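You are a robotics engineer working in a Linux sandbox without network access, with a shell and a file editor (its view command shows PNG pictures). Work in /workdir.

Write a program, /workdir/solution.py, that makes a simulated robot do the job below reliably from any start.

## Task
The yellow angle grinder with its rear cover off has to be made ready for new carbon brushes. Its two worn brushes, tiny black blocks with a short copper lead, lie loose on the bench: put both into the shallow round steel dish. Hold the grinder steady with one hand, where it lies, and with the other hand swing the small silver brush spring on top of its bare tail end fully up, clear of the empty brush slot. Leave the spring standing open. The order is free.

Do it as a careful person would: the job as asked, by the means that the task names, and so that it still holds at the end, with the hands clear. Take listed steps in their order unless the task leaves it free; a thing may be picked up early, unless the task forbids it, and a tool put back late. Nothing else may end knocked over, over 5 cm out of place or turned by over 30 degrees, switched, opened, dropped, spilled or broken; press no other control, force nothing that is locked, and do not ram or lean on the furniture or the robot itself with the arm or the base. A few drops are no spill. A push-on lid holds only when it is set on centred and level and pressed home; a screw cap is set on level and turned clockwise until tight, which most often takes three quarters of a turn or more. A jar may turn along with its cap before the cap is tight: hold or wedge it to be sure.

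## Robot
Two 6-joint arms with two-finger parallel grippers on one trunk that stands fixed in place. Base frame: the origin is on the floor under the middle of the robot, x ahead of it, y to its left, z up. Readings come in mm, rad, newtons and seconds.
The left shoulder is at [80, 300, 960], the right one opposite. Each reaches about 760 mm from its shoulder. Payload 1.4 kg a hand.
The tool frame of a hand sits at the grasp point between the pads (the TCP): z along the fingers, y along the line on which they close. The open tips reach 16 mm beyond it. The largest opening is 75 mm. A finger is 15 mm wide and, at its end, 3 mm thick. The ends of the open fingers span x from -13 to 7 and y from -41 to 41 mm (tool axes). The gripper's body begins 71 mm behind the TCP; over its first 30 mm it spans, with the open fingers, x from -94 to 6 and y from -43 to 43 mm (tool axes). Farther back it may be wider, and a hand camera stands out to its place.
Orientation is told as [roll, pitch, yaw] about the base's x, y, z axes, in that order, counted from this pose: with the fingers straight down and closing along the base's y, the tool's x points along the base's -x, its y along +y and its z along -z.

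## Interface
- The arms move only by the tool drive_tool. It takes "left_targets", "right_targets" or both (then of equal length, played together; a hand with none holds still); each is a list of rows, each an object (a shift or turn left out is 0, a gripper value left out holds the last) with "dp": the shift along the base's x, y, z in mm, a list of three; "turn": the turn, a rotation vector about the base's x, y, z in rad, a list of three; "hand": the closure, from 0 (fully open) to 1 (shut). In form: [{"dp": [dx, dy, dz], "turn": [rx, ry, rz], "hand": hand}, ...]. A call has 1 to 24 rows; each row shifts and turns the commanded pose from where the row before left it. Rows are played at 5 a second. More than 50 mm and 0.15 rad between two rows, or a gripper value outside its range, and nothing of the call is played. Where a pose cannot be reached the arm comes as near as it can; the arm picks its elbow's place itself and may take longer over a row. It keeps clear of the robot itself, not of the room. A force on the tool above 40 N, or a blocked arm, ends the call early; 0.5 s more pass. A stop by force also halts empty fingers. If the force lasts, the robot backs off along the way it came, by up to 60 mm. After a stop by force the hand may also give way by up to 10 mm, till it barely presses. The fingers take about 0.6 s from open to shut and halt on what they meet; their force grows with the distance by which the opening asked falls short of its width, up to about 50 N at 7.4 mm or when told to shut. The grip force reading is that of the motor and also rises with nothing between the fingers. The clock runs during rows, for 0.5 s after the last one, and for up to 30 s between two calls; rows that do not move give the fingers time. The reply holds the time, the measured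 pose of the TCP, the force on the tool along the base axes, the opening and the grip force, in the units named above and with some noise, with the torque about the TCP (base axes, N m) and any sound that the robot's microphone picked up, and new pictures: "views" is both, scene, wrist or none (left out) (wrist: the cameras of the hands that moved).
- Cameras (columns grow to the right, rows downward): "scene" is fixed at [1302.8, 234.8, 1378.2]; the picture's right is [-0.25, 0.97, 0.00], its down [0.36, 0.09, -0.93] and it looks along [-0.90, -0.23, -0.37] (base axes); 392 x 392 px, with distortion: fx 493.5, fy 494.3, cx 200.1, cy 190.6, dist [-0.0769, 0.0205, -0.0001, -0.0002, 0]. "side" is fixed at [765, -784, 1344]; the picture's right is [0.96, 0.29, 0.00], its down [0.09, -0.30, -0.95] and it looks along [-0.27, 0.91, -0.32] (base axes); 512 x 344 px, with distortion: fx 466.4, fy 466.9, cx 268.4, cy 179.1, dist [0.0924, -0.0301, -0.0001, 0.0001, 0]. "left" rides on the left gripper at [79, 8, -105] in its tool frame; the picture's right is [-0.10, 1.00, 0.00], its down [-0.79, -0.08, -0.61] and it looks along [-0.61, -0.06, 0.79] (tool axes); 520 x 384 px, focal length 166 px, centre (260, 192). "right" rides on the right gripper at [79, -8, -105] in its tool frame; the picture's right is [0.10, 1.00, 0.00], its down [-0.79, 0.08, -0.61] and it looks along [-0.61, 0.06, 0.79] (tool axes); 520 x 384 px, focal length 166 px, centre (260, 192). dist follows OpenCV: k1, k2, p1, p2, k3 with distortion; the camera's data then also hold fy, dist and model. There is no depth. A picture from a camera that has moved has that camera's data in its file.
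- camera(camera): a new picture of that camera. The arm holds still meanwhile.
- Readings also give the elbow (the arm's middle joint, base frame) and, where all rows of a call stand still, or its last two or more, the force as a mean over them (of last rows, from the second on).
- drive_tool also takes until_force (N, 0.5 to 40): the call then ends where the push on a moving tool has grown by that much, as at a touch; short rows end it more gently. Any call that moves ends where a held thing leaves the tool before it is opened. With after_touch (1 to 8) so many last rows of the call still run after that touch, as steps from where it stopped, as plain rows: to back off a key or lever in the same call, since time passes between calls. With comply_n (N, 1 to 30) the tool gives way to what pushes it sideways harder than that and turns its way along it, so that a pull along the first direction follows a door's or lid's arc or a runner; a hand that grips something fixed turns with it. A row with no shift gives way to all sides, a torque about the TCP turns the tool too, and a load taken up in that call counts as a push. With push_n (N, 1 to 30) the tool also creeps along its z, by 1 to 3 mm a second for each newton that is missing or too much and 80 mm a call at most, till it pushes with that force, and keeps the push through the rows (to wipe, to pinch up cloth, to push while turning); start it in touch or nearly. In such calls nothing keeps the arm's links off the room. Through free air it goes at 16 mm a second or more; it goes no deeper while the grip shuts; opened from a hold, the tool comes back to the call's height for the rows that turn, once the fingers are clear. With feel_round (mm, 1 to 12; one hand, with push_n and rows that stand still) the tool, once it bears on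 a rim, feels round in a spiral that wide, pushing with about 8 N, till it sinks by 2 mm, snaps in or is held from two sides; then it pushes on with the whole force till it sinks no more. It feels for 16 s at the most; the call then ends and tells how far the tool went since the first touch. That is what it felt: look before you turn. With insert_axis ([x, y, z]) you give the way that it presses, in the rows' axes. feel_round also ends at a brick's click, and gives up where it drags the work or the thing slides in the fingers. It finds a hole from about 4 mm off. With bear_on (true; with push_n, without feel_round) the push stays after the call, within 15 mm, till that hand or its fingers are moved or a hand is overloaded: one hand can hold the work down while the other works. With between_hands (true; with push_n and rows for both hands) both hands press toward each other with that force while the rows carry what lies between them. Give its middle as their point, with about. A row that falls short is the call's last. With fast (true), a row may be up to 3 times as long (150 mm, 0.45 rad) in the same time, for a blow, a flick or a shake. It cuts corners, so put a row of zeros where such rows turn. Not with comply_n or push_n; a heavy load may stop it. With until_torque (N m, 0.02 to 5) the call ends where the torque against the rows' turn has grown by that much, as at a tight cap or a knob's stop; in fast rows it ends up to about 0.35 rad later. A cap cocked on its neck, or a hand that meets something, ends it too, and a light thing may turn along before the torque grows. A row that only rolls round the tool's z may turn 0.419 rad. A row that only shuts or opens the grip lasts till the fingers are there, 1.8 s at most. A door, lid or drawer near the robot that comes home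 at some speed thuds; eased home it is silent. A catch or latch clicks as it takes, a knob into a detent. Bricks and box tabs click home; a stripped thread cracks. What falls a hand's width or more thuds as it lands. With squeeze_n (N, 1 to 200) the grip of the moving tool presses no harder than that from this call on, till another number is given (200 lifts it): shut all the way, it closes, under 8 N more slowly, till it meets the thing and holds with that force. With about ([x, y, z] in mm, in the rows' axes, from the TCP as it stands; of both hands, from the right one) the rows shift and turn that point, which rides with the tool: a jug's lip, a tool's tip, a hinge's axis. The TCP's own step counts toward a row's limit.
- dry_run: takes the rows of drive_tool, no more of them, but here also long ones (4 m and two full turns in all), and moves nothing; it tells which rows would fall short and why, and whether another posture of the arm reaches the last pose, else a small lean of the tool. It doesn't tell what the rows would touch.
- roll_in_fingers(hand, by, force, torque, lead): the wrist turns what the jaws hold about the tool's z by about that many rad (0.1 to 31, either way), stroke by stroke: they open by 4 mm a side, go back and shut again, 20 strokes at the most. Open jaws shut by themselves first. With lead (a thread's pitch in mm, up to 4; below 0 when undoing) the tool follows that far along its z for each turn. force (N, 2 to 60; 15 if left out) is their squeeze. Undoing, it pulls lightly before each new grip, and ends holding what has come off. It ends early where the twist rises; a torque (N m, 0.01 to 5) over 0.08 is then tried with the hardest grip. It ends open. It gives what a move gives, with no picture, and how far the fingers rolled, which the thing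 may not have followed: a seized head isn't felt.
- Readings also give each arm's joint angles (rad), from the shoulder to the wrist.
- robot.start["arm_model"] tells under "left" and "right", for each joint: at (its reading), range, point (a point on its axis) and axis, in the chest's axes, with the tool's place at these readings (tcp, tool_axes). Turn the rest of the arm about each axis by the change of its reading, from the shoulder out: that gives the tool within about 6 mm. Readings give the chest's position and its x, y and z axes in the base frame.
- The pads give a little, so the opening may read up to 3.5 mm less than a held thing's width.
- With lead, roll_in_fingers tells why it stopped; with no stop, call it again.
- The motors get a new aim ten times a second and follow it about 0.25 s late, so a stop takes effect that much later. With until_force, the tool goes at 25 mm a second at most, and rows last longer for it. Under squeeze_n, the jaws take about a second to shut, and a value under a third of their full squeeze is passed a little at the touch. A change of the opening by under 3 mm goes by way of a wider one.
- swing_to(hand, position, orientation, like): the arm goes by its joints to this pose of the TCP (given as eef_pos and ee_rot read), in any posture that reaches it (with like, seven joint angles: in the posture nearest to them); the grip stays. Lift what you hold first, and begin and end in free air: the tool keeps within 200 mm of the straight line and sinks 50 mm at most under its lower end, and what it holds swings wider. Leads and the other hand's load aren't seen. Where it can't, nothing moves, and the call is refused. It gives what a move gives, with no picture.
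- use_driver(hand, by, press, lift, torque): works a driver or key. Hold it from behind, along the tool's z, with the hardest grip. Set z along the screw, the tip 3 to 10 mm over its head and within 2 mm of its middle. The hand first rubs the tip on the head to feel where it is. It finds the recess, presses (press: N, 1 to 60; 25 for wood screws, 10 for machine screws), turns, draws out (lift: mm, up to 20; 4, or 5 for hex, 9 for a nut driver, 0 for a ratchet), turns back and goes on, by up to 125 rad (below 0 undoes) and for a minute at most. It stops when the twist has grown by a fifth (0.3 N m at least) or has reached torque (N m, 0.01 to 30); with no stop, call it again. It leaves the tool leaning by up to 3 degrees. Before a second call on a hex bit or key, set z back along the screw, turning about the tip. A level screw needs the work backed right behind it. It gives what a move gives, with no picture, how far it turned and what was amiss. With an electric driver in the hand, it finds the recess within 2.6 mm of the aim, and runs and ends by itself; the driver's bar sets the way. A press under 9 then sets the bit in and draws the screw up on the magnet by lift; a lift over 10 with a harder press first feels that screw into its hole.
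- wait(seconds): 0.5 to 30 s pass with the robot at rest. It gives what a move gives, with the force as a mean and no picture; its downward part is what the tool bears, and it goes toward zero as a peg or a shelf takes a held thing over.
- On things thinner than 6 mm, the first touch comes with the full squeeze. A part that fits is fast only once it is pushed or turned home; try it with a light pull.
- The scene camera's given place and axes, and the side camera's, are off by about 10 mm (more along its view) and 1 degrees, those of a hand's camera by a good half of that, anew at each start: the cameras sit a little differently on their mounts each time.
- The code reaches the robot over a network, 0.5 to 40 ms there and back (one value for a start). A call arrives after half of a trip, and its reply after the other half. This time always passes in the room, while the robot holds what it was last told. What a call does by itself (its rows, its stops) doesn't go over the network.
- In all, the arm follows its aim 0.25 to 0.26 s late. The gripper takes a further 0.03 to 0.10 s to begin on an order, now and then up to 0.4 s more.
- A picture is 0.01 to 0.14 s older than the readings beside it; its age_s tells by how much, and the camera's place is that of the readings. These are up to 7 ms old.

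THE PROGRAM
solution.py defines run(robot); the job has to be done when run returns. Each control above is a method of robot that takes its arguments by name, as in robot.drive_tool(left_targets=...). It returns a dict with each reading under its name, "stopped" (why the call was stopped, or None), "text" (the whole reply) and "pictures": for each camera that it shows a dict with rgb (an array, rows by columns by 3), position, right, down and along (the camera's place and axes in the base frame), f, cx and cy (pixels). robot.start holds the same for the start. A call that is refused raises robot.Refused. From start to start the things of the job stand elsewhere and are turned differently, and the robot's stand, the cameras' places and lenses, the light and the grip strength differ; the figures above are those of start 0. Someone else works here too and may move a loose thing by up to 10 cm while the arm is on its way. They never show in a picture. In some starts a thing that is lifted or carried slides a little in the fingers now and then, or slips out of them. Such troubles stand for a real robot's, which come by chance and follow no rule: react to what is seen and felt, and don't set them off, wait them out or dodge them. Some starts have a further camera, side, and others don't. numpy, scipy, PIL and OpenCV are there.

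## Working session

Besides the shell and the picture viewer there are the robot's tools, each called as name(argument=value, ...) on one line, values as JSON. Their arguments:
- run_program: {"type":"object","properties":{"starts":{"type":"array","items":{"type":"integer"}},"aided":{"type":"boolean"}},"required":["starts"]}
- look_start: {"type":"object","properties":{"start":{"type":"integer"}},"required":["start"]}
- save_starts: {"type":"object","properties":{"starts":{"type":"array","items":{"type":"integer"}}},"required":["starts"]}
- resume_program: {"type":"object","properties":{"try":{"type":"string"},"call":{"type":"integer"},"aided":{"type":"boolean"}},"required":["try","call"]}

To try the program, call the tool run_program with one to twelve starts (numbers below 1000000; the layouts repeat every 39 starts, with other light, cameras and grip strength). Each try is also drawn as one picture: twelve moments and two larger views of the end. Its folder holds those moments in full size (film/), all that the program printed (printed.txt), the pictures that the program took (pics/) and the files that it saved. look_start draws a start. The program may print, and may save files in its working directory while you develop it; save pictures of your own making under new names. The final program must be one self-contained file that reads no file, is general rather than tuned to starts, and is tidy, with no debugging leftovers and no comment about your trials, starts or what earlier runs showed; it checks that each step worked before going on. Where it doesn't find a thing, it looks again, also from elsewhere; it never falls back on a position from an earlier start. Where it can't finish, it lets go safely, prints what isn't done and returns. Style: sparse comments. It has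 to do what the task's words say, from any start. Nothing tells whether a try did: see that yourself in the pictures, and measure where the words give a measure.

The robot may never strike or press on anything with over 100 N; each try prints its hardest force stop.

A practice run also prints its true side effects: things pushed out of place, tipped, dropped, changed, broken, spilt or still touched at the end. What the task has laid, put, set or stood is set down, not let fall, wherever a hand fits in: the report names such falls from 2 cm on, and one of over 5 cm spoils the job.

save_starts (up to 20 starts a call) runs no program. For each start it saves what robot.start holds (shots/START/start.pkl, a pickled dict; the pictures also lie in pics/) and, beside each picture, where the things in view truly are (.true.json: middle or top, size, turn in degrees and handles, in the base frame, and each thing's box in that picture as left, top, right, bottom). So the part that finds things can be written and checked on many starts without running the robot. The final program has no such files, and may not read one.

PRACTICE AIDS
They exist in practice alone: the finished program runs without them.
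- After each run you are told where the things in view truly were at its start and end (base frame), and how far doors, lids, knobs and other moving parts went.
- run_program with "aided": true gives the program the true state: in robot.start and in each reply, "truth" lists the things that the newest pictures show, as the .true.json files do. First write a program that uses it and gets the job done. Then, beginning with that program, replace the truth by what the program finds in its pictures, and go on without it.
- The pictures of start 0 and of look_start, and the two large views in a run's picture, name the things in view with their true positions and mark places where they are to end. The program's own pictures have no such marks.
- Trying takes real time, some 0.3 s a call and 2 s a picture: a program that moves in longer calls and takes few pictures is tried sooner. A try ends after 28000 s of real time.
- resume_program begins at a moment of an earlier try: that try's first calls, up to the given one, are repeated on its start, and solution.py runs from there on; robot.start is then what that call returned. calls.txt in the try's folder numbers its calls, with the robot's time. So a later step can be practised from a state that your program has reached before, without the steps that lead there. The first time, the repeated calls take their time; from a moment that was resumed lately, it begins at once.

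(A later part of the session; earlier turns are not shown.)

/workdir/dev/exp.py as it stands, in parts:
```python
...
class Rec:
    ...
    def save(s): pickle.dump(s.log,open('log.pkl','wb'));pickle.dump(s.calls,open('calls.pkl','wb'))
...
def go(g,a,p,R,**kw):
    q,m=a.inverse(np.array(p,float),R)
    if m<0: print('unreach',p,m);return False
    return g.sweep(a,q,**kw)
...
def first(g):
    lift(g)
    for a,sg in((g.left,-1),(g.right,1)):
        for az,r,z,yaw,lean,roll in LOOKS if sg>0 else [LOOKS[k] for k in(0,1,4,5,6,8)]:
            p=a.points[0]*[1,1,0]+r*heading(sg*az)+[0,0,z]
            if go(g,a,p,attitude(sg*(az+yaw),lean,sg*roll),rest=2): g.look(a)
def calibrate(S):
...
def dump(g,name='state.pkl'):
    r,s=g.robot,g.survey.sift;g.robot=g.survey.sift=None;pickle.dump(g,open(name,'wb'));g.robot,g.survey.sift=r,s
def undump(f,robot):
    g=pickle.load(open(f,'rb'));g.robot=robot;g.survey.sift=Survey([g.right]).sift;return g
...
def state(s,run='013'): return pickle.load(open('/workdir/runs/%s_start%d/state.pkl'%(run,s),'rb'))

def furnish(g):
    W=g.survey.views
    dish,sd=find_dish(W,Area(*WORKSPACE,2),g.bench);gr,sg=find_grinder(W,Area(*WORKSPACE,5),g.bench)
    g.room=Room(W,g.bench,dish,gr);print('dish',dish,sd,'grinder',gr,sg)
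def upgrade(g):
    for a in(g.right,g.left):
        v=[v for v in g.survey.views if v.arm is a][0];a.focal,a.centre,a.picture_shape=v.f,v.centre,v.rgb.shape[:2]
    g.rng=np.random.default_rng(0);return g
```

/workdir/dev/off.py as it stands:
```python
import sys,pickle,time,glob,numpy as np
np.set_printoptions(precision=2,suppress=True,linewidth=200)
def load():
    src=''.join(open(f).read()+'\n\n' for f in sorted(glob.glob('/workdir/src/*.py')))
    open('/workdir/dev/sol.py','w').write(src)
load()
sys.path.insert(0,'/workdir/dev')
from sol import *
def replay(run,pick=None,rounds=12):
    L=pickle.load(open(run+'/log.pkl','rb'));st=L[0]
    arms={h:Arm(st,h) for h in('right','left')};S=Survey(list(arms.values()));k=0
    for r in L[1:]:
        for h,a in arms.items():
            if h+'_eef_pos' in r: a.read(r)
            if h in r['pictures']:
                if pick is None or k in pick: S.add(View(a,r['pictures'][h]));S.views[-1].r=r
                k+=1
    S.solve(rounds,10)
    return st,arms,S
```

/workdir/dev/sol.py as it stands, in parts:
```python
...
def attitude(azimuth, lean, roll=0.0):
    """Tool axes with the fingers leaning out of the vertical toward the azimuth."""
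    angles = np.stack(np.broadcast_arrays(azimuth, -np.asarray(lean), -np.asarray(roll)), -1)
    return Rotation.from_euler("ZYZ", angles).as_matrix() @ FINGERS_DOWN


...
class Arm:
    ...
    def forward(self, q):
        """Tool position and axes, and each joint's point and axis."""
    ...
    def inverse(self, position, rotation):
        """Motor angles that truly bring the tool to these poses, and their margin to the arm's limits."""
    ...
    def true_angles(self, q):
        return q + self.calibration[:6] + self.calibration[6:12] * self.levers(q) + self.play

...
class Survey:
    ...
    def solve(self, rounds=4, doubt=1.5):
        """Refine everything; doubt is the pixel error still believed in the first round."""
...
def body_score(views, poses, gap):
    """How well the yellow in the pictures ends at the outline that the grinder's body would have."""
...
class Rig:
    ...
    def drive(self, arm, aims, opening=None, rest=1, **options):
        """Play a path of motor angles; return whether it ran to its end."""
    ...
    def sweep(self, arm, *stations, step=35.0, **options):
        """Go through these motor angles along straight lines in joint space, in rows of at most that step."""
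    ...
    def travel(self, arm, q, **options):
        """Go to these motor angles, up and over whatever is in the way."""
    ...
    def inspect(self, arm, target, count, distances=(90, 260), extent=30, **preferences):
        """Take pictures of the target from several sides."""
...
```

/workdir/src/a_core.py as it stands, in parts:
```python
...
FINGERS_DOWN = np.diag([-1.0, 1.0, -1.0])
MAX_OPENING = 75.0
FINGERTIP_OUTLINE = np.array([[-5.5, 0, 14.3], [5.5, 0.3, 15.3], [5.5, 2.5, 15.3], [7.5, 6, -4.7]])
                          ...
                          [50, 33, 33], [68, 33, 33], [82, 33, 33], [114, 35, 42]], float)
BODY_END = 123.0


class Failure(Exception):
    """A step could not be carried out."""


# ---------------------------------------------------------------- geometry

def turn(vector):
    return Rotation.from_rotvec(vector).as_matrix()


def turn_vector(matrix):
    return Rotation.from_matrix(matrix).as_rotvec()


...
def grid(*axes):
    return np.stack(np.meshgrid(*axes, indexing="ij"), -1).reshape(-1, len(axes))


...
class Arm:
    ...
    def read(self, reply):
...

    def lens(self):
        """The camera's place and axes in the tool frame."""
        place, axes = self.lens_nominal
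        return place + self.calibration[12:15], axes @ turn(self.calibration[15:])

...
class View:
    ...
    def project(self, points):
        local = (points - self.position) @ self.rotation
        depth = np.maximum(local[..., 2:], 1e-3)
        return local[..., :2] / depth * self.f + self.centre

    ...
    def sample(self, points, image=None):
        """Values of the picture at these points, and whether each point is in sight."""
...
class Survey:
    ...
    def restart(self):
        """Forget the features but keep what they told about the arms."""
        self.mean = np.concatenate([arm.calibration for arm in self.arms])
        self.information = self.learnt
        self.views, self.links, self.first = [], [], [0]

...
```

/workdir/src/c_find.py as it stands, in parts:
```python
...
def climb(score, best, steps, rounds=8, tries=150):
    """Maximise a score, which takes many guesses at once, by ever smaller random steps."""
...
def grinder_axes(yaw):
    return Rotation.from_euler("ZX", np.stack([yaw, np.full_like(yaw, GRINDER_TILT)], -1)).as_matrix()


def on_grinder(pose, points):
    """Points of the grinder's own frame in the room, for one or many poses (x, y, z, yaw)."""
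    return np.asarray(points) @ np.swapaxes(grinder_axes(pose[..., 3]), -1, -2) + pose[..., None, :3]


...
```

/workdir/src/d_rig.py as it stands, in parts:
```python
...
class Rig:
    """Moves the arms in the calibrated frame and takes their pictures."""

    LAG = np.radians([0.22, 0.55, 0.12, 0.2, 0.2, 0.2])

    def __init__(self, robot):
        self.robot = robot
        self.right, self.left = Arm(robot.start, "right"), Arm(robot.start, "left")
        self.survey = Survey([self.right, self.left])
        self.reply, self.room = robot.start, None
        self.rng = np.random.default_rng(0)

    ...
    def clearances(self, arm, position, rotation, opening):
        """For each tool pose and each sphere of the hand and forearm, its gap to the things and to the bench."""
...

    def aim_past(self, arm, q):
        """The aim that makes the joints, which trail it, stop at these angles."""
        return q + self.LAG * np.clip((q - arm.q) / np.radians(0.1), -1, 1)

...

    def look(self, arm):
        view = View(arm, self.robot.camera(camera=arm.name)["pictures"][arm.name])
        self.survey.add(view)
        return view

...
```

View /workdir/dev/m1.png

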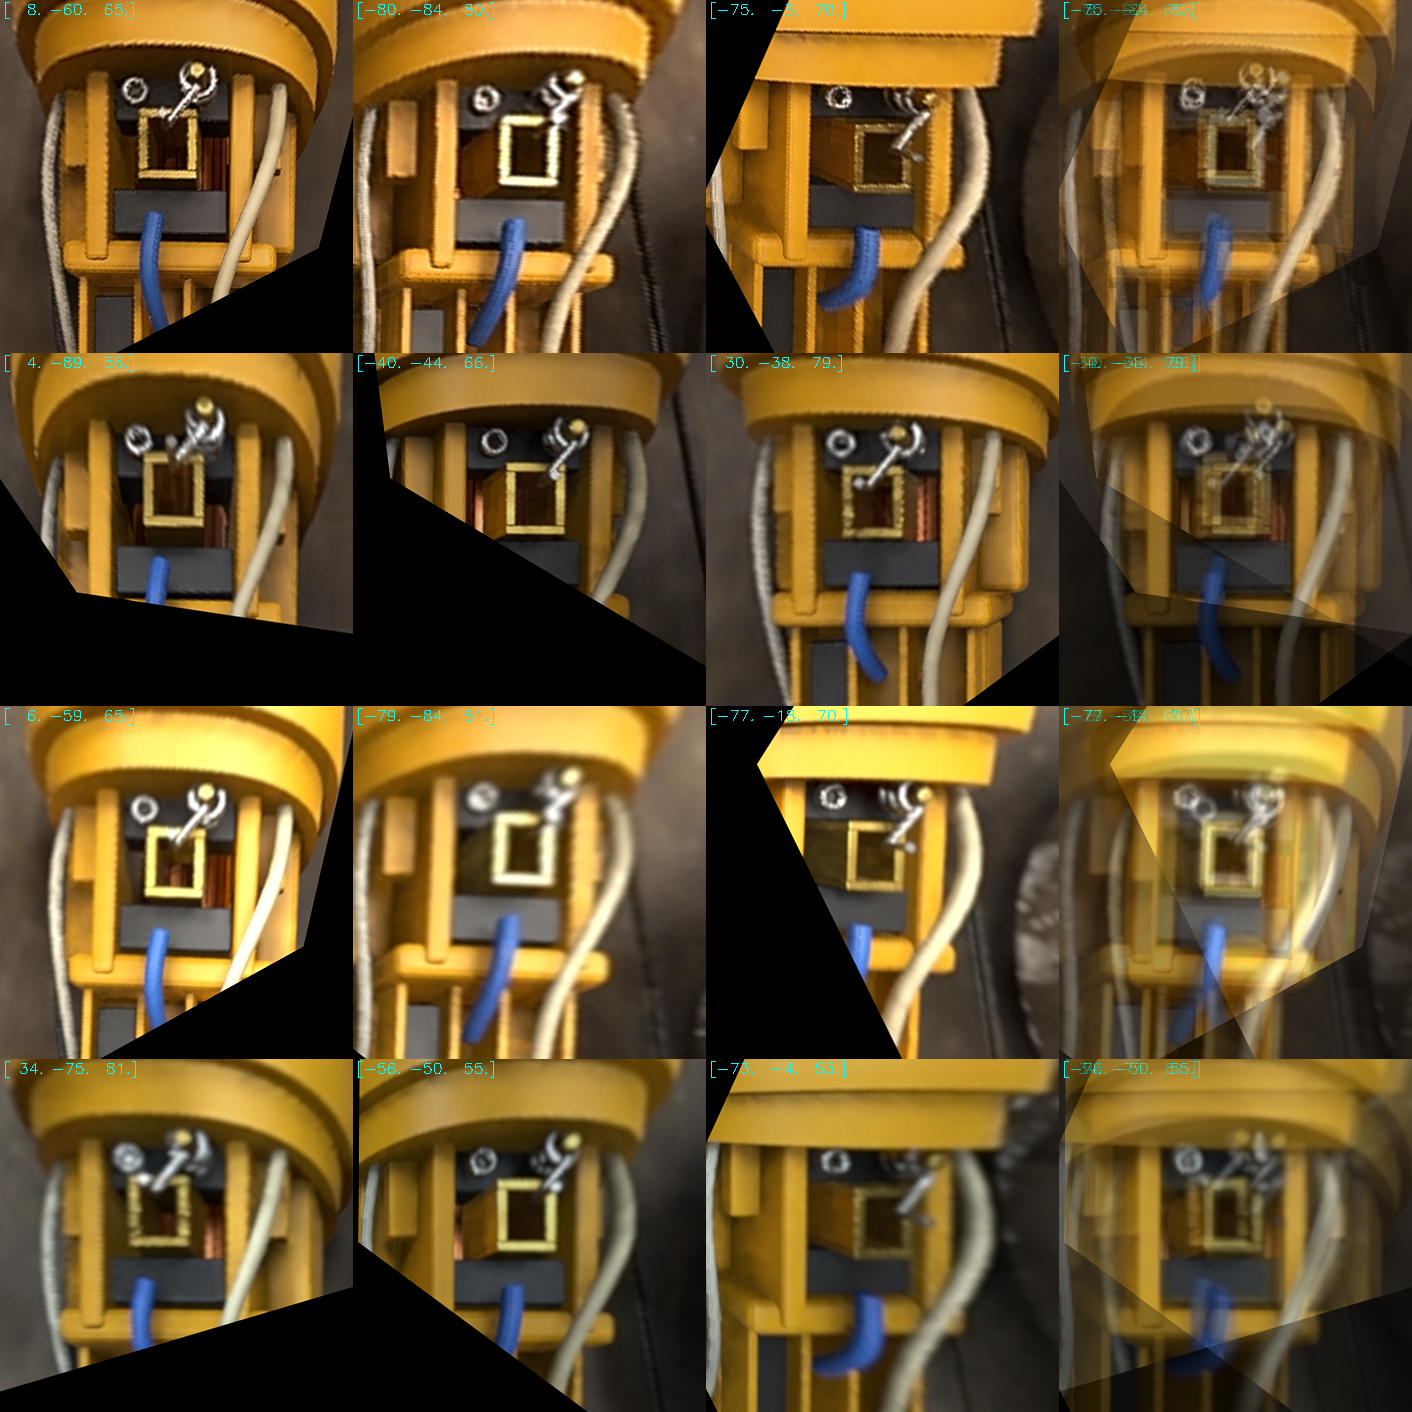

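```bash
cd /workdir && cat >> src/c_find.py <<'E'


def tail_score(views, poses, patches):
    """How well the red in the pictures correlates with that of patches on the tail."""
    points = [grid(np.arange(x0, x1, 1.2), np.arange(y0, y1, 1.2), [z], [red]) for x0, x1, y0, y1, z, red in patches]
    points, expected = np.hsplit(np.vstack(points), [3])
    total = 0
    for view in views:
        red, seen = view.sample(on_grinder(poses, points), np.sqrt(view.rgb[..., 0], dtype=np.float32))
        count = seen.sum(1, keepdims=True) + 1e-6
        a, b = (seen * (v - (v * seen).sum(1, keepdims=True) / count) for v in (red, expected.T))
        total = total + (a * b).sum(1) / np.sqrt((a * a).sum(1) * (b * b).sum(1) + 1e-6) * seen.mean(1)
    return total / len(views)


def fit_tail(views, pose, doubt=5.0):
    """The grinder's pose from close pictures of its brush holder, and how well the holder fits."""
    pose = climb(lambda poses: tail_score(views, poses, TAIL_PATCHES), pose, [doubt, doubt, 2, 0.02], 5, 400)[0]
    return climb(lambda poses: tail_score(views, poses, HOLDER_PATCHES), pose, [0.8, 0.8, 0.8, 0], 6)
E
python - <<'E'
p='/workdir/src/a_core.py';s=open(p).read()
s=s.replace("BODY_END = 123.0\n","""BODY_END = 123.0
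# Patches on top of the tail: x from and to, y from and to, z, and how much red they show.
HOLDER_PATCHES = [(-9, 0, -5.8, -5.7, -2.8, 1), (-9, 0, -15.8, -15.7, -2.8, 1), (-9, -8.9, -14.4, -6, -2.8, 1),
                  (-0.5, -0.4, -14.4, -6, -2.8, 1), (-7.15, -2, -13.8, -7, -2.8, 0), (-8.4, -1, -17.8, -17.7, -2.8, 0),
                  (-11, -10.9, -14.4, -6, -2.8, 0), (1.5, 1.6, -14.4, -6, -2.8, 0), (-0.3, 0, 0, 0.1, 0, 1)]
TAIL_PATCHES = HOLDER_PATCHES + [(-18.5, -16, -26, 1, -4.3, 1), (6, 8.5, -22, 1, -4.3, 1), (-20, 10, -27.5, -26, -7, 1),
                                 (-13, 3, -22, -19, -6.8, 0), (-8, -4, -3, 0, -6, 0)]
""")
open(p,'w').write(s)
E
cd dev; cat > t33.py <<'E'
from exp import *
def top(v,pose,z=-2.8,x=(-22,14),y=(8,-28),st=.1):
    ys,xs=np.arange(y[0],y[1],-st),np.arange(*x,st);xy=grid(ys,xs)
    P=on_grinder(pose,np.c_[xy[:,1],xy[:,0],np.full(len(xy),z)]).reshape(len(ys),-1,3)
    im=cv2.remap(v.rgb,v.project(P).astype(np.float32),None,cv2.INTER_CUBIC)[:,:,::-1].copy()
    def mark(p,c,world=False):
        o=(v.position-pose[:3])@grinder_axes(pose[3]);p=np.array(p,float)
        if world:p=(p-pose[:3])@grinder_axes(pose[3])
        q=o+(p-o)*(z-o[2])/(p[2]-o[2]);cv2.circle(im,(int((q[0]-x[0])/st),int((y[0]-q[1])/st)),2,c,-1)
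    return im,mark
if __name__=='__main__':
  rows=[];rng=np.random.default_rng(1)
  for s in(1,10,13,6):
    g=state(s,'014');W=g.close['tail'];t=time.time();pose,sc=fit_tail(W,g.room.grinder);print(s,pose-[0,0,g.bench,0],sc,tail_score(W,pose[None],TAIL_PATCHES),time.time()-t)
    for k in range(4):
        p2,s2=fit_tail(W,g.room.grinder+rng.normal(size=4)*[4,4,2,.03]);print('   ',p2-pose,'%.2f'%s2)
    ims=[]
    for v in W:
        im,mark=top(v,pose)
        for p in([0,0,0],[-4.8,-8.9,3.3],[-11.1,-1.2,-4.1],[-9.5,-5.3,-2.8],[0,-16.4,-2.8],[-16,0,-4.3],[-19,-20,-4.3],[6,-15,-4.3],[9,-15,-4.3]):mark(p,(0,255,0))
        ims.append(im)
    rows.append(np.vstack(ims))
  cv2.imwrite('m1.png',np.hstack(rows))
E
python t33.py
```

```text
1 [539.37  71.43  54.     0.06] 0.8561979547064021 [0.77] 0.385770320892334
    [ 0.37 -0.14 -0.09 -0.05] 0.87
    [-0.02  0.03 -0.02  0.  ] 0.85
    [ 0.19 -0.06 -0.05 -0.02] 0.87
    [ 0.29 -0.08 -0.1  -0.04] 0.88
10 [374.24 124.67  54.8    0.01] 0.9240311812356982 [0.76] 0.3158278465270996
    [-0.32  0.21  0.11  0.04] 0.92
    [-0.69  0.13  0.24  0.08] 0.92
    [-0.13 -0.02  0.13  0.02] 0.92
    [-0.12  0.03  0.03  0.01] 0.92
13 [590.11 119.37  51.73   0.04] 0.7929557705375192 [0.72] 0.32227230072021484
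    [ 0.02 -0.02 -0.01 -0.  ] 0.79
    [-0.02 -0.19  0.18 -0.01] 0.80
    [ 0.02 -0.04  0.02 -0.  ] 0.79
    [-0.08  0.1  -0.08  0.02] 0.79
6 [530.02  10.29  53.73  -0.  ] 0.8539598002157428 [0.83] 0.24622464179992676
    [ 0.26 -0.15 -0.01 -0.03] 0.86
    [ 0.02 -0.02  0.02 -0.  ] 0.86
    [ 0.17 -0.08  0.02 -0.02] 0.86
    [ 0.15 -0.06  0.   -0.02] 0.86
```

View /workdir/dev/m1.png

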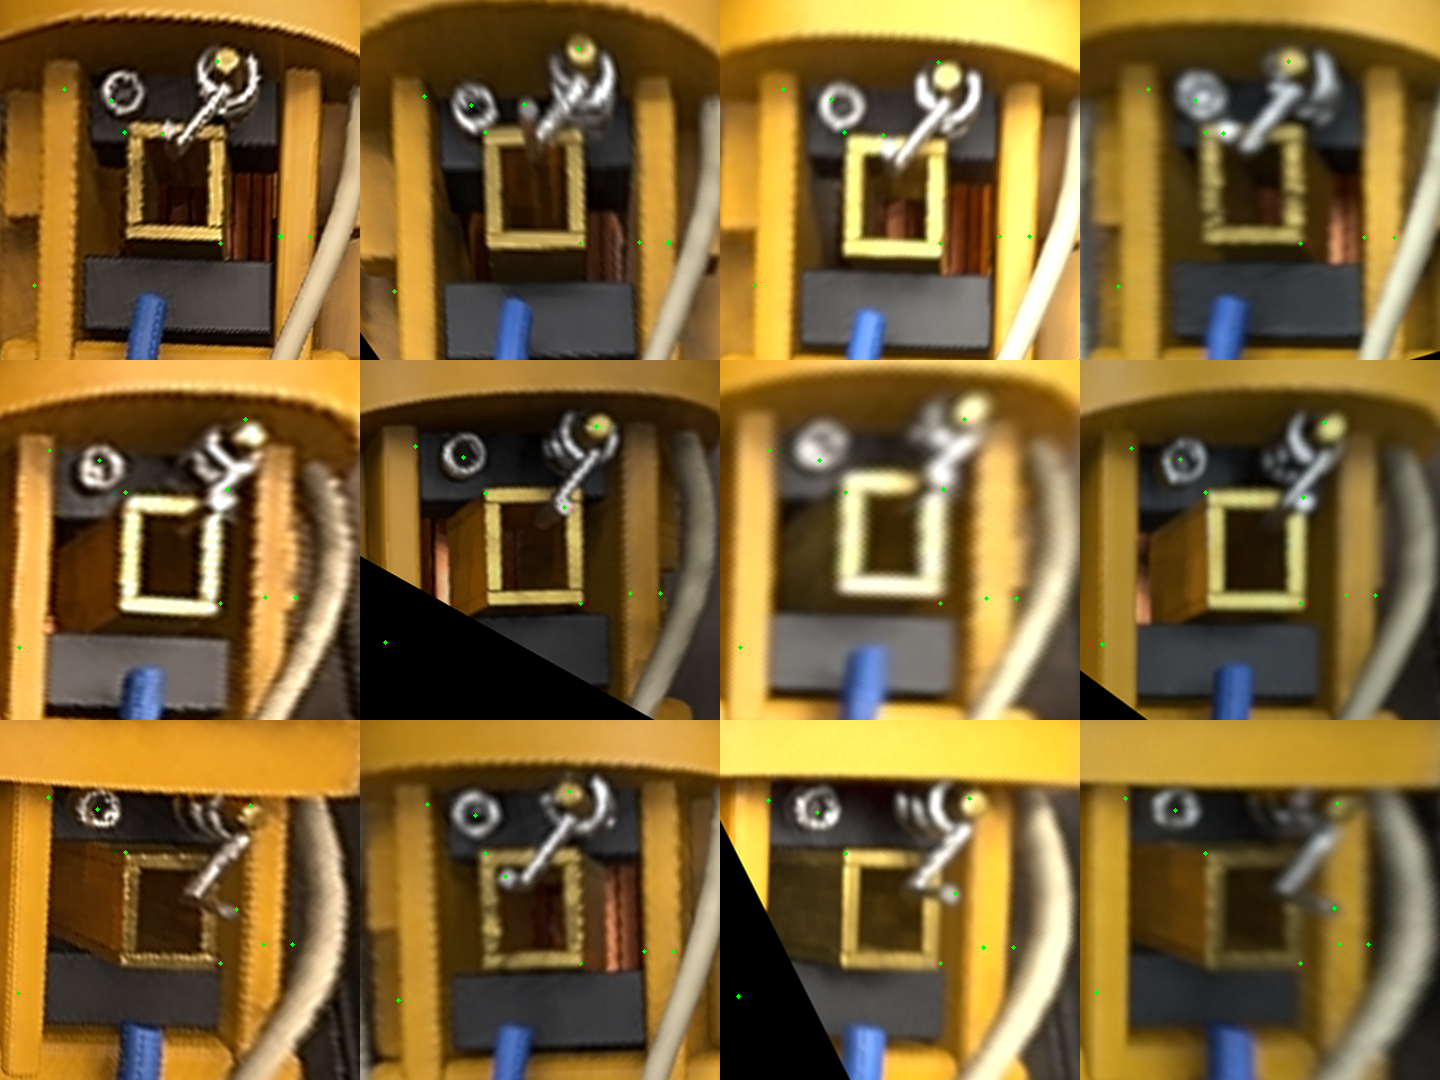

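```bash
cd /workdir; cat > solution.py <<'E'
import sys,os;sys.path.insert(0,'/workdir/dev')
from exp import *
TIP=np.array([5,0,15.])
def tip(a): p,R=a.pose();return p+R@TIP
def step(g,a,e,mode):
    p,R,pts,ax=a.forward(a.true_angles(a.q));J=np.cross(ax,p+R@TIP-pts).T
    if mode=='cart':
        dq=np.linalg.solve(np.vstack([J,ax.T]),np.r_[e,0,0,0])*.6
    else:
        w=np.array({'w':[1,.2,1,1.5,1,0],'k':[1,.2,1,1.5,1,0],'n':[1,.05,1,2,1.5,0],'j1':[1,.6,.5,1,1,0]}[mode])**2
        dq=w*(J.T@np.linalg.solve(J*w@J.T+np.eye(3)*300,e))*.7
        if mode=='k':
            lag=a.aim-a.q;m=abs(dq)>np.radians(.08);dq=dq+m*np.sign(dq)*np.clip(np.radians([.15,0,.05,.15,.15,0])-np.sign(dq)*lag,0,np.radians(.3))
    g.drive(a,[a.aim+dq],rest=1)
def run(robot):
    rec=Rec(robot);g=upgrade(undump('/workdir/runs/013_start1/state.pkl',rec));a=g.right;rng=np.random.default_rng(0)
    go(g,a,[560,-100,1100],attitude(.4,.8),opening=20)
    for P0,R in(([620,-110,985],attitude(.33,.85)),([570,-100,1000],attitude(.2,.6,1.5))):
      for mode in('cart','w','k','n','j1'):
        out=[];first=[];worst=0
        for k in range(6):
            P=np.array(P0)+rng.uniform(-5,5,3);q,m=a.inverse(P-R@TIP,R)
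            g.sweep(a,q-np.radians([rng.uniform(-2,2),4,0,0,0,0]),rest=0);g.sweep(a,q,step=10,rest=2)
            first.append(P-tip(a));E=[]
            for n in range(14):
                e=P-tip(a);E.append(np.linalg.norm(e))
                if E[-1]<1: break
                step(g,a,e,mode)
            out.append(n);worst=max(worst,max(E[3:]+[0]))
        print(mode,'bend %.2f'%q[2],out,'worst %.1f'%worst,'first',np.mean(first,0),np.std(first,0))
E
```

```text
(no output)
```

resume_program(try="013_start1", call=36)

```text
start 1: the program ran to its end; ended at 466 s after 376 calls; force stops 0; side effects: none; picture: runs/016_start1/film.png
truly, at the start (base frame, mm): worn carbon brush middle [660.0, -75.0, 927.0], turned 63.0 degrees; steel parts dish middle [665.0, 30.0, 941.0], turned -90.0 degrees; used carbon brush middle [650.0, -126.0, 927.0], turned -90.0 degrees; angle grinder middle [531.0, 132.0, 959.0], turned 0.0 degrees; solder spool middle [509.0, 392.0, 938.0], turned -90.0 degrees; rear cover middle [530.0, -291.0, 950.0], turned 1.0 degrees; worn grinding disc middle [530.0, 248.0, 938.0], turned -90.0 degrees; disc guard middle [540.0, 219.0, 940.0], turned to -0.0 degrees (shut -40.0, open 40.0); spindle lock button middle [520.0, 207.0, 1002.0], slid to -0.0 (shut 0.0, open 4.0); cross-head screwdriver middle [519.0, -113.0, 928.0], turned -66.0 degrees; tape lock slider middle [599.0, 384.0, 937.0], slid to 0.0 (shut 0.0, open 6.0); grinder switch middle [565.0, 121.0, 963.0], slid to -0.0 (shut 0.0, open 12.0); grinder cord middle [629.0, -381.0, 929.0]; tape measure middle [635.0, 381.0, 937.0], turned -87.0 degrees; side handle middle [464.0, 610.0, 941.0], turned 172.0 degrees; soldering gun middle [587.0, 607.0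, 936.0], turned -103.0 degrees
truly, at the end (base frame, mm): worn carbon brush middle [660.0, -75.0, 927.0], turned 63.0 degrees; steel parts dish middle [665.0, 30.0, 941.0], turned -90.0 degrees; used carbon brush middle [650.0, -126.0, 927.0], turned -90.0 degrees; angle grinder middle [531.0, 132.0, 959.0], turned 0.0 degrees; cross-head screwdriver middle [519.0, -113.0, 928.0], turned -66.0 degrees; spindle lock button middle [520.0, 207.0, 1002.0], slid to -0.0 (shut 0.0, open 4.0); guard clamp lever middle [509.0, 271.0, 955.0], turned to -0.0 degrees (shut 0.0, open 70.0); rear cover middle [530.0, -291.0, 950.0], turned 1.0 degrees; worn grinding disc middle [530.0, 248.0, 938.0], turned -90.0 degrees; grinder plug middle [740.0, -159.0, 933.0], turned -70.0 degrees; solder spool middle [509.0, 392.0, 938.0], turned -90.0 degrees; disc guard middle [540.0, 219.0, 940.0], turned to -0.0 degrees (shut -40.0, open 40.0); grinder switch middle [565.0, 121.0, 963.0], slid to -0.0 (shut 0.0, open 12.0); tape lock slider middle [599.0, 384.0, 937.0], slid to 0.0 (shut 0.0, open 6.0); combination pliers handle middle [753.0, -266.0, 929.0], turned to 0.0 degrees (shut 0.0, open 32.0); tape measure middle [635.0, 381.0, 937.0], turned -87.0 degrees
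truly, parts that move: disc guard turns from -40 (shut) to 40 (open) degrees: -0 at the start, -0 to -0 on the way, -0 at the end; spindle lock button slides from 0 (shut) to 4 (open) mm: -0 at the start, -0 to -0 on the way, -0 at the end; tape lock slider slides from 0 (shut) to 6 (open) mm: 0 at the start, 0 to 0 on the way, 0 at the end; grinder switch slides from 0 (shut) to 12 (open) mm: -0 at the start, -0 to -0 on the way, -0 at the end; guard clamp lever turns from 0 (shut) to 70 (open) degrees: -0 at the start, -0 to -0 on the way, -0 at the end; combination pliers handle turns from 0 (shut) to 32 (open) degrees: 0 at the start, 0 to 0 on the way, 0 at the end
cart bend 1.11 [9, 3, 4, 3, 4, 11] worst 2.0 first [ 0.77 -0.22 -5.71] [1.28 3.31 1.45]
w bend 1.08 [3, 3, 3, 8, 2, 4] worst 3.5 first [ 0.78 -0.39 -5.72] [0.89 2.02 0.31]
k bend 1.09 [2, 7, 2, 2, 3, 2] worst 1.9 first [ 1.55 -0.93 -6.1 ] [0.89 2.34 1.25]
n bend 1.08 [7, 10, 2, 4, 2, 3] worst 4.2 first [-0.17  1.54 -6.8 ] [0.74 1.83 0.7 ]
j1 bend 1.04 [9, 2, 2, 5, 4, 6] worst 1.6 first [ 0.74 -0.53 -6.74] [1.29 2.69 1.08]
cart bend 1.18 [8, 8, 3, 5, 3, 4] worst 2.6 first [ 1.13 -1.23 -5.76] [0.74 2.15 0.84]
w bend 1.20 [2, 9, 2, 2, 2, 3] worst 2.5 first [ 0.81  0.72 -5.  ] [1.64 3.4  2.09]
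k bend 1.22 [2, 2, 3, 4, 2, 3] worst 1.9 first [ 0.35  1.16 -5.71] [0.49 0.35 0.83]
n bend 1.25 [5, 3, 3, 13, 10, 2] worst 2.2 first [ 0.88 -1.52 -5.77] [1.32 2.74 0.75]
j1 bend 1.22 [2, 2, 3, 2, 3, 8] worst 2.3 first [ 0.59 -0.26 -4.42] [1.34 3.07 1.03]
```

```bash
cd /workdir && python - <<'E'
p='/workdir/src/d_rig.py';s=open(p).read()
a=s.index("    def aim_past");b=s.index("    def look(")
s=s[:a]+'''    def glide(self, arm, position, rotation, step=8.0, **options):
        """Go to a nearby pose along a straight line; the arm stops a few millimetres short."""
        start, axes = arm.pose()
        shares = np.linspace(0, 1, 2 + int(np.linalg.norm(position - start) / step))[1:]
        swing = turn_vector(rotation @ axes.T)
        aims, margins = zip(*(arm.inverse(start + s * (position - start), turn(s * swing) @ axes) for s in shares))
        return min(margins) > -0.02 and self.sweep(arm, *aims, **{"rest": 2, **options})

    def nudge(self, arm, shift, point, **options):
        """Shift a point of the tool a little, sparing the joints that stick most."""
        position, rotation, points, axes = arm.forward(arm.true_angles(arm.q))
        jacobian = np.cross(axes, position + rotation @ point - points).T
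        change = 0.7 * self.EASE * (jacobian.T @ np.linalg.solve(jacobian * self.EASE @ jacobian.T + 300 * np.eye(3), shift))
        way = np.sign(change) * (np.abs(change) > np.radians(0.08))
        slack = np.clip(self.SLACK - way * (arm.aim - arm.q), 0, np.radians(0.3))
        return self.sweep(arm, arm.aim + change + way * slack, step=6, **options)

    def settle(self, arm, target, point, tolerance=1.0):
        """Bring a point of the tool onto a nearby target; return how far off it stays."""
        for _ in range(12):
            error = target - arm.locate(point)
            size = np.linalg.norm(error)
            if size < tolerance or not self.nudge(arm, error * min(1, 8 / size), point):
                break
        return np.linalg.norm(target - arm.locate(point))

'''+s[b:]
s=s.replace("    LAG = np.radians([0.22, 0.55, 0.12, 0.2, 0.2, 0.2])","    EASE = np.array([1, 0.2, 1, 1.5, 1, 0]) ** 2\n    SLACK = np.radians([0.15, 0, 0.05, 0.15, 0.15, 0])")
open(p,'w').write(s)
p='/workdir/src/a_core.py';s=open(p).read()
s=s.replace('''    def lens(self):''','''    def locate(self, point):
        position, rotation = self.pose()
        return position + rotation @ point

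    def lens(self):''')
open(p,'w').write(s)
p='/workdir/src/c_find.py';s=open(p).read()
s=s.replace("[doubt, doubt, 2, 0.02]","[doubt, doubt, 2, 0]")
open(p,'w').write(s)
E
cat > src/e_job.py <<'E'
# ------------------------------------------------------------------ the job

def plan_hold(rig, arm, grinder):
    """A pose of the open hand astride the gear head, with its camera toward the tail."""
    along, about, side = grid(np.arange(0, 0.75, 0.05), np.arange(-0.6, 0.61, 0.03), [-1, 1]).T
    tilt = Rotation.from_euler("YX", np.c_[about, -along]).as_matrix()
    rotation = grinder_axes(grinder[3]) @ tilt @ attitude(np.pi / 2, 0)
    position = np.broadcast_to(on_grinder(grinder, [HEAD_GRIP])[0], (len(along), 3))
    margin = np.minimum(arm.inverse(position, rotation)[1], arm.inverse(position - 45 * rotation[..., 2], rotation)[1])
    gaps = np.minimum(*rig.clearances(arm, position, rotation, MAX_OPENING))[:, FINGER_SPHERES:].min(1)
    cost = np.abs(about) + 0.3 * np.abs(along - 0.4) - 2 * np.minimum(margin, 0.1)
    cost[(margin < 0.02) | (gaps < 8)] = np.inf
    if np.isinf(cost.min()):
        raise Failure("the gear head is out of reach")
    print("hold", along[cost.argmin()], about[cost.argmin()], margin[cost.argmin()], gaps[cost.argmin()])
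    return position[0], rotation[cost.argmin()]
E
sed -i 's/^BODY_END = 123.0/BODY_END, HEAD_GRIP = 123.0, (-5, 172, -15)/; s/^MAX_OPENING = 75.0/MAX_OPENING, FINGER_SPHERES = 75.0, 24/' src/a_core.py
cd dev; cat > t34.py <<'E'
from exp import *
for s in(1,10,13,6):
    g=state(s,'014');g.right.q=g.right.zero
    p,R=plan_hold(g,g.left,g.room.grinder);print(g.left.inverse(p,R),R@g.left.lens()[0])
    a=g.right;G=g.room.grinder
    for L in(.2,.3,.4,.5,.6,.7):
        R=attitude(.2,L,-np.pi/2);print('   ',L,*[a.inverse(on_grinder(G,[pt])[0]-R@[0,-40,15],R) for pt in([-10,-9,15],)])
E
python t34.py
```

```text
hold 0.4 -0.20999999999999963 0.08710184139946331 20.574334543905422
(array([-0.05,  0.62,  1.06,  1.26,  1.33,  1.48]), np.float64(0.27648093614819413)) [-34.23 -51.14 123.27]
    0.2 (array([ 0.77,  1.08,  0.24,  1.68,  1.65, -1.04]), np.float64(-1.1974696649922578))
    0.3 (array([ 0.78,  1.08,  0.24,  1.6 ,  1.71, -1.03]), np.float64(-0.819696168953471))
    0.4 (array([ 0.8 ,  1.09,  0.24,  1.51,  1.77, -1.03]), np.float64(-0.45557195949727736))
    0.5 (array([ 0.82,  1.09,  0.24,  1.42,  1.83, -1.04]), np.float64(-0.10752189339821538))
    0.6 (array([ 0.83,  0.85,  0.77,  1.05,  1.89, -1.05]), np.float64(0.2221781551414148))
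    0.7 (array([ 0.85,  0.74,  1.02,  0.82,  1.95, -1.07]), np.float64(0.5313051838386127))
hold 0.4 -0.02999999999999947 0.10889288067719693 20.574334543905564
(array([-0.24,  0.13,  1.72,  1.24,  1.32,  1.33]), np.float64(0.2941719082978771)) [ -9.77 -49.14 123.06]
    0.2 (array([ 1.08,  1.04,  0.23,  1.74,  1.76, -0.62]), np.float64(-0.4156870172113727))
    0.3 (array([ 1.11,  1.04,  0.23,  1.68,  1.85, -0.61]), np.float64(-0.14636791594636755))
    0.4 (array([ 1.14,  0.85,  0.64,  1.41,  1.93, -0.6 ]), np.float64(0.11416228399970274))
    0.5 (array([ 1.16,  0.74,  0.89,  1.21,  2.02, -0.6 ]), np.float64(0.32243480720027207))
    0.6 (array([ 1.19,  0.66,  1.07,  1.05,  2.11, -0.6 ]), np.float64(0.4848809758468271))
    0.7 (array([ 1.21,  0.61,  1.21,  0.9 ,  2.19, -0.61]), np.float64(0.6390567730739458))
hold 0.4 -0.35999999999999976 0.13589551996988924 20.57433454390548
(array([-0.16,  0.77,  0.84,  1.21,  1.26,  1.31]), np.float64(0.3017976770211508)) [-61.24 -53.28 116.65]
    0.2 (array([ 0.78,  1.13,  0.25,  1.6 ,  1.68, -1.12]), np.float64(-2.349304526153536))
    0.3 (array([ 0.8 ,  1.13,  0.25,  1.52,  1.74, -1.11]), np.float64(-1.929053693475381))
    0.4 (array([ 0.81,  1.13,  0.25,  1.43,  1.8 , -1.12]), np.float64(-1.5239826660262283))
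    0.5 (array([ 0.83,  1.14,  0.25,  1.34,  1.86, -1.12]), np.float64(-1.1368421324505176))
    0.6 (array([ 0.84,  1.15,  0.25,  1.24,  1.92, -1.14]), np.float64(-0.7702505344185531))
    0.7 (array([ 0.85,  1.17,  0.25,  1.13,  1.98, -1.16]), np.float64(-0.4267975737469347))
hold 0.4 -0.20999999999999963 0.12855911540673737 20.574334543905536
(array([0.05, 0.62, 1.07, 1.23, 1.33, 1.62]), np.float64(0.310603592340537)) [-38.46 -48.48 114.8 ]
    0.2 (array([ 0.73,  1.04,  0.24,  1.63,  1.67, -1.08]), np.float64(-0.4659041084435811))
    0.3 (array([ 0.75,  1.04,  0.24,  1.55,  1.72, -1.08]), np.float64(-0.10422511108545529))
    0.4 (array([ 0.76,  0.77,  0.79,  1.18,  1.77, -1.08]), np.float64(0.24386722475198397))
    0.5 (array([ 0.78,  0.65,  1.05,  0.95,  1.83, -1.08]), np.float64(0.5758301424170507))
    0.6 (array([ 0.79,  0.56,  1.25,  0.75,  1.88, -1.09]), np.float64(0.7890066720474159))
    0.7 (array([ 0.81,  0.5 ,  1.42,  0.55,  1.94, -1.11]), np.float64(0.9488726092101296))
```

```bash
cd /workdir/dev; cat > t35.py <<'E'
from exp import *
g=state(1,'014');a=g.right;a.calibration[:]=0
for G in((381,182),(431,132),(531,32),(531,132),(581,132),(581,182)):
    pose=np.array([G[0]+6,G[1]-66,973,0.]);s=str(G)
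    for cam in(1,-1):
        for nm,y in(('near',-9),('far',34)):
            r=[]
            for az in(.2,.4,.6):
                Ls=np.arange(0,1.3,.05);R=grinder_axes(pose[3])@attitude(az,Ls,cam*np.pi/2)@turn([0,cam*0+.09,0])
                m=np.min([a.inverse(on_grinder(pose,[pt])[0]-R@[0,y*cam,15],R)[1] for pt in([-10,-9,15],[10,-6,0])],0)
                q=a.inverse(on_grinder(pose,[[10,-6,0]])[0]-R@[0,y*cam,15],R)[0]
                ok=(m>.03)&(q[:,2]>.7);r.append('%.2f'%Ls[ok][0] if ok.any() else ' -- ')
            s+=' | cam%+d %s '%(cam,nm)+' '.join(r)
    print(s)
R=attitude(0,0,np.pi/2);print(R,(R@turn([0,.09,0]))@(FINGERTIP_OUTLINE[1]-FINGERTIP_OUTLINE[0]))
E
python t35.py
```

```text
(381, 182) | cam+1 near 1.20 0.15 0.20 | cam+1 far 1.25 0.00 0.05 | cam-1 near 0.55 0.45 0.35 | cam-1 far 0.40 0.30 0.20
(431, 132) | cam+1 near 0.15 0.20 0.25 | cam+1 far 1.05 0.00 0.05 | cam-1 near 0.50 0.40 0.30 | cam-1 far 0.30 0.20 0.15
(531, 32) | cam+1 near 0.30 0.35 0.40 | cam+1 far 0.15 0.20 0.25 | cam-1 near 0.50 0.40 0.35 | cam-1 far 0.30 0.25 0.20
(531, 132) | cam+1 near 0.45 0.50 0.55 | cam+1 far 0.30 0.35 0.40 | cam-1 near 0.75 0.65 0.55 | cam-1 far 0.60 0.50 0.40
(581, 132) | cam+1 near 0.65 0.65 0.70 | cam+1 far 0.45 0.50 0.55 | cam-1 near 0.95 0.80 0.70 | cam-1 far 0.75 0.60 0.55
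(581, 182) | cam+1 near 0.75 0.75 0.80 | cam+1 far 0.60 0.60 0.65 | cam-1 near 1.15 0.95 0.85 | cam-1 far 1.00 0.80 0.65
[[-0.  1.  0.]
 [ 1.  0.  0.]
 [ 0.  0. -1.]] [ 0.3  11.05 -0.01]
```

```bash
cd /workdir && cat >> src/e_job.py <<'E'


def hold_grinder(rig, arm):
    room = rig.room
    views = rig.inspect(arm, on_grinder(room.grinder, [[-5, 80, 0]])[0], 3, (110, 260), 55, steepness=0.9)
    room.grinder, fit = climb(lambda poses: body_score(views, poses, 2.5), room.grinder, [4, 4, 1, 0.04])
    print("body", room.grinder, fit, [v.support for v in views])
    position, rotation = plan_hold(rig, arm, room.grinder)
    above = position - 50 * rotation[:, 2]
    rig.travel(arm, arm.inverse(above, rotation)[0])
    print(rig.settle(arm, above, np.zeros(3), 1.5))
    rig.look(arm)
    rig.glide(arm, position, rotation)
    print(arm.pose()[0] - position, arm.force)
    print(rig.settle(arm, position, np.zeros(3), 2))
    rig.look(arm)
    rig.drive(arm, [], opening=0, rest=7, squeeze_n=20)
    print(arm.pose()[0] - position, arm.force, arm.opening, rig.reply[arm.name + "_finger_force"], rig.reply["stopped"])
    rig.look(arm)


def plan_push(rig, arm, grinder):
    """Tool axes that lay one fingertip's edge flat across the spring's way, and the middle of that edge."""
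    bearing, lean, side = grid(np.arange(0.2, 0.7, 0.05), np.arange(0.1, 1.2, 0.05), [-1, 1]).T
    rotation = grinder_axes(grinder[3]) @ attitude(bearing, lean, side * np.pi / 2) @ turn([0, 0.09, 0])
    edge = np.outer(side, [0, -PUSH_OPENING / 2, 0]) + [0, 0, 14.8]
    cost = lean + 1.5 * bearing
    for point in on_grinder(grinder, [[-12, -10, 15], [12, -9, 0]]):
        position = point - np.einsum("nij,nj->ni", rotation, edge)
        q, margin = arm.inverse(position, rotation)
        gaps = np.minimum(*rig.clearances(arm, position, rotation, PUSH_OPENING))[:, FINGER_SPHERES:].min(1)
        cost[(margin < 0.04) | (q[:, 2] < 0.7) | (gaps < 6)] = np.inf
    if np.isinf(cost.min()):
        raise Failure("the spring is out of reach")
    print("push", bearing[cost.argmin()], lean[cost.argmin()], side[cost.argmin()], gaps[cost.argmin()])
    return rotation[cost.argmin()], edge[cost.argmin()]
E
sed -i 's/^MAX_OPENING, FINGER_SPHERES = 75.0, 24/MAX_OPENING, PUSH_OPENING, FINGER_SPHERES = 75.0, 26.0, 24/' src/a_core.py
cat > solution.py <<'E'
import sys,os;sys.path.insert(0,'/workdir/dev')
from exp import *
def run(robot):
    rec=Rec(robot)
    g=Rig(rec);first(g);g.bench,sl=calibrate(g.survey);furnish(g)
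    hold_grinder(g,g.left);a=g.right
    g.survey.restart()
    g.tail=g.inspect(a,on_grinder(g.room.grinder,[[-4,-8,0]])[0],4,(60,200),25,bias=np.array([0,-.4,.3]))
    g.room.grinder,sc=fit_tail(g.tail,g.room.grinder);print(g.room.grinder,sc,[v.support for v in g.tail])
    R,edge=plan_push(g,a,g.room.grinder)
    P=on_grinder(g.room.grinder,[[-12,-10,15]])[0]
    g.travel(a,a.inverse(P-R@edge,R)[0],opening=PUSH_OPENING);print(g.settle(a,P,edge));g.look(a)
    print(len(rec.log)-1,g.reply['time_s'])
    rec.save();dump(g)
E
```

```text
(no output)
```

run_program(starts=[1], aided=true)

```text
start 1: the program ran to its end; ended at 151 s after 76 calls; force stops 0; side effects: grinder is still touched; picture: runs/017_start1/film.png
truly, at the start (base frame, mm): worn carbon brush middle [660.0, -75.0, 927.0], turned 63.0 degrees; steel parts dish middle [665.0, 30.0, 941.0], turned -90.0 degrees; used carbon brush middle [650.0, -126.0, 927.0], turned -90.0 degrees; angle grinder middle [531.0, 132.0, 959.0], turned 0.0 degrees; solder spool middle [509.0, 392.0, 938.0], turned -90.0 degrees; rear cover middle [530.0, -291.0, 950.0], turned 1.0 degrees; worn grinding disc middle [530.0, 248.0, 938.0], turned -90.0 degrees; disc guard middle [540.0, 219.0, 940.0], turned to -0.0 degrees (shut -40.0, open 40.0); spindle lock button middle [520.0, 207.0, 1002.0], slid to -0.0 (shut 0.0, open 4.0); cross-head screwdriver middle [519.0, -113.0, 928.0], turned -66.0 degrees; tape lock slider middle [599.0, 384.0, 937.0], slid to 0.0 (shut 0.0, open 6.0); grinder switch middle [565.0, 121.0, 963.0], slid to -0.0 (shut 0.0, open 12.0); grinder cord middle [629.0, -381.0, 929.0]; tape measure middle [635.0, 381.0, 937.0], turned -87.0 degrees; side handle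 middle [464.0, 610.0, 941.0], turned 172.0 degrees; soldering gun middle [587.0, 607.0, 936.0], turned -103.0 degrees
truly, at the end (base frame, mm): worn carbon brush middle [660.0, -75.0, 927.0], turned 63.0 degrees; steel parts dish middle [665.0, 30.0, 941.0], turned -90.0 degrees; used carbon brush middle [650.0, -126.0, 927.0], turned -90.0 degrees; angle grinder middle [531.0, 132.0, 959.0], turned 0.0 degrees; upper brush spring middle [533.0, 59.0, 973.0], turned to 0.0 degrees (shut 0.0, open 80.0); spindle lock button middle [519.0, 207.0, 1002.0], slid to -0.0 (shut 0.0, open 4.0); worn grinding disc middle [530.0, 247.0, 938.0], turned -90.0 degrees; disc guard middle [540.0, 218.0, 940.0], turned to -0.0 degrees (shut -40.0, open 40.0); grinder switch middle [565.0, 121.0, 963.0], slid to -0.0 (shut 0.0, open 12.0); solder spool middle [509.0, 392.0, 938.0], turned -90.0 degrees; tape lock slider middle [599.0, 384.0, 937.0], slid to 0.0 (shut 0.0, open 6.0); blue lead middle [690.0, 266.0, 921.0], turned -76.0 degrees; tape measure middle [635.0, 381.0, 937.0], turned -87.0 degrees; spare switch middle [695.0, 340.0, 927.0], turned -80.0 degrees; cross-head screwdriver middle [519.0, -113.0, 928.0], turned -66.0 degrees; brush box flap middle [750.0, 175.0, 936.0], turned to -0.0 degrees (shut 0.0, open 130.0)
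truly, parts that move: disc guard turns from -40 (shut) to 40 (open) degrees: -0 at the start, -0 to -0 on the way, -0 at the end; spindle lock button slides from 0 (shut) to 4 (open) mm: -0 at the start, -0 to -0 on the way, -0 at the end; tape lock slider slides from 0 (shut) to 6 (open) mm: 0 at the start, 0 to 0 on the way, 0 at the end; grinder switch slides from 0 (shut) to 12 (open) mm: -0 at the start, -0 to -0 on the way, -0 at the end; guard clamp lever turns from 0 (shut) to 70 (open) degrees: -0 at the start, -0 to -0 on the way, -0 at the end; tape hook slides from 0 (shut) to 48 (open) mm: -0 at the start, -0 to -0 on the way, -0 at the end; brush box flap turns from 0 (shut) to 130 (open) degrees: -0 at the start, -0 to -0 on the way, -0 at the end; spare switch rocker turns from -10 (shut) to 10 (open) degrees: -10 at the start, -10 to -10 on the way, -10 at the end
dish [668.    36.   960.05] 0.7272425946804524 grinder [541.74  73.07 974.71   0.03] 0.5441230056543035
body [539.48  73.36 971.48  -0.  ] 0.6028870134317486 [96, 105, 145]
hold 0.4 -0.23999999999999966 0.12028664957383861 20.574334543905394
1.1303624790668223
[-0.37  1.84 -1.05] [-0.1  0.6  0. ]
1.4289394640066555
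[-1.85  0.33 -1.96] [3.6 1.3 1.3] 65.7 16.6 None
[541.32  71.47 972.12  -0.  ] 0.571973438551163 [38, 38, 0, 0]
push 0.2 0.5000000000000001 1.0 57.185582427545796
0.7199460644342672
76 150.6
```

```bash
cd /workdir/dev; cat > t36.py <<'E'
from t33 import *
g=state(1,'017');L=pickle.load(open('../runs/017_start1/log.pkl','rb'))
P=[r['pictures'] for r in L if r['pictures']]
ims=[P[k][n]['rgb'][:,:,::-1] for k,n in((-8,'left'),(-6,'left'),(-1,'right'))]
row=[]
for v in g.tail:
    im,mark=top(v,g.room.grinder,st=.0925)
    for p in([0,0,0],[-4.8,-8.9,3.3],[-11.1,-1.2,-4.1],[-9.5,-5.3,-2.8],[0,-16.4,-2.8]):mark(p,(0,255,0))
    cv2.putText(im,str((v.position-g.room.grinder[:3]).round()),(3,14),0,.5,(255,255,0),1);row.append(im)
cv2.imwrite('m1.png',np.vstack([np.hstack(ims),np.hstack(row)]))
E
python t36.py; ls ../runs/017_start1/film
```

```text
00_0s.png
01_14s.png
02_20s.png
03_34s.png
04_49s.png
05_55s.png
06_94s.png
07_100s.png
08_111s.png
09_126s.png
10_134s.png
11_151s.png
```

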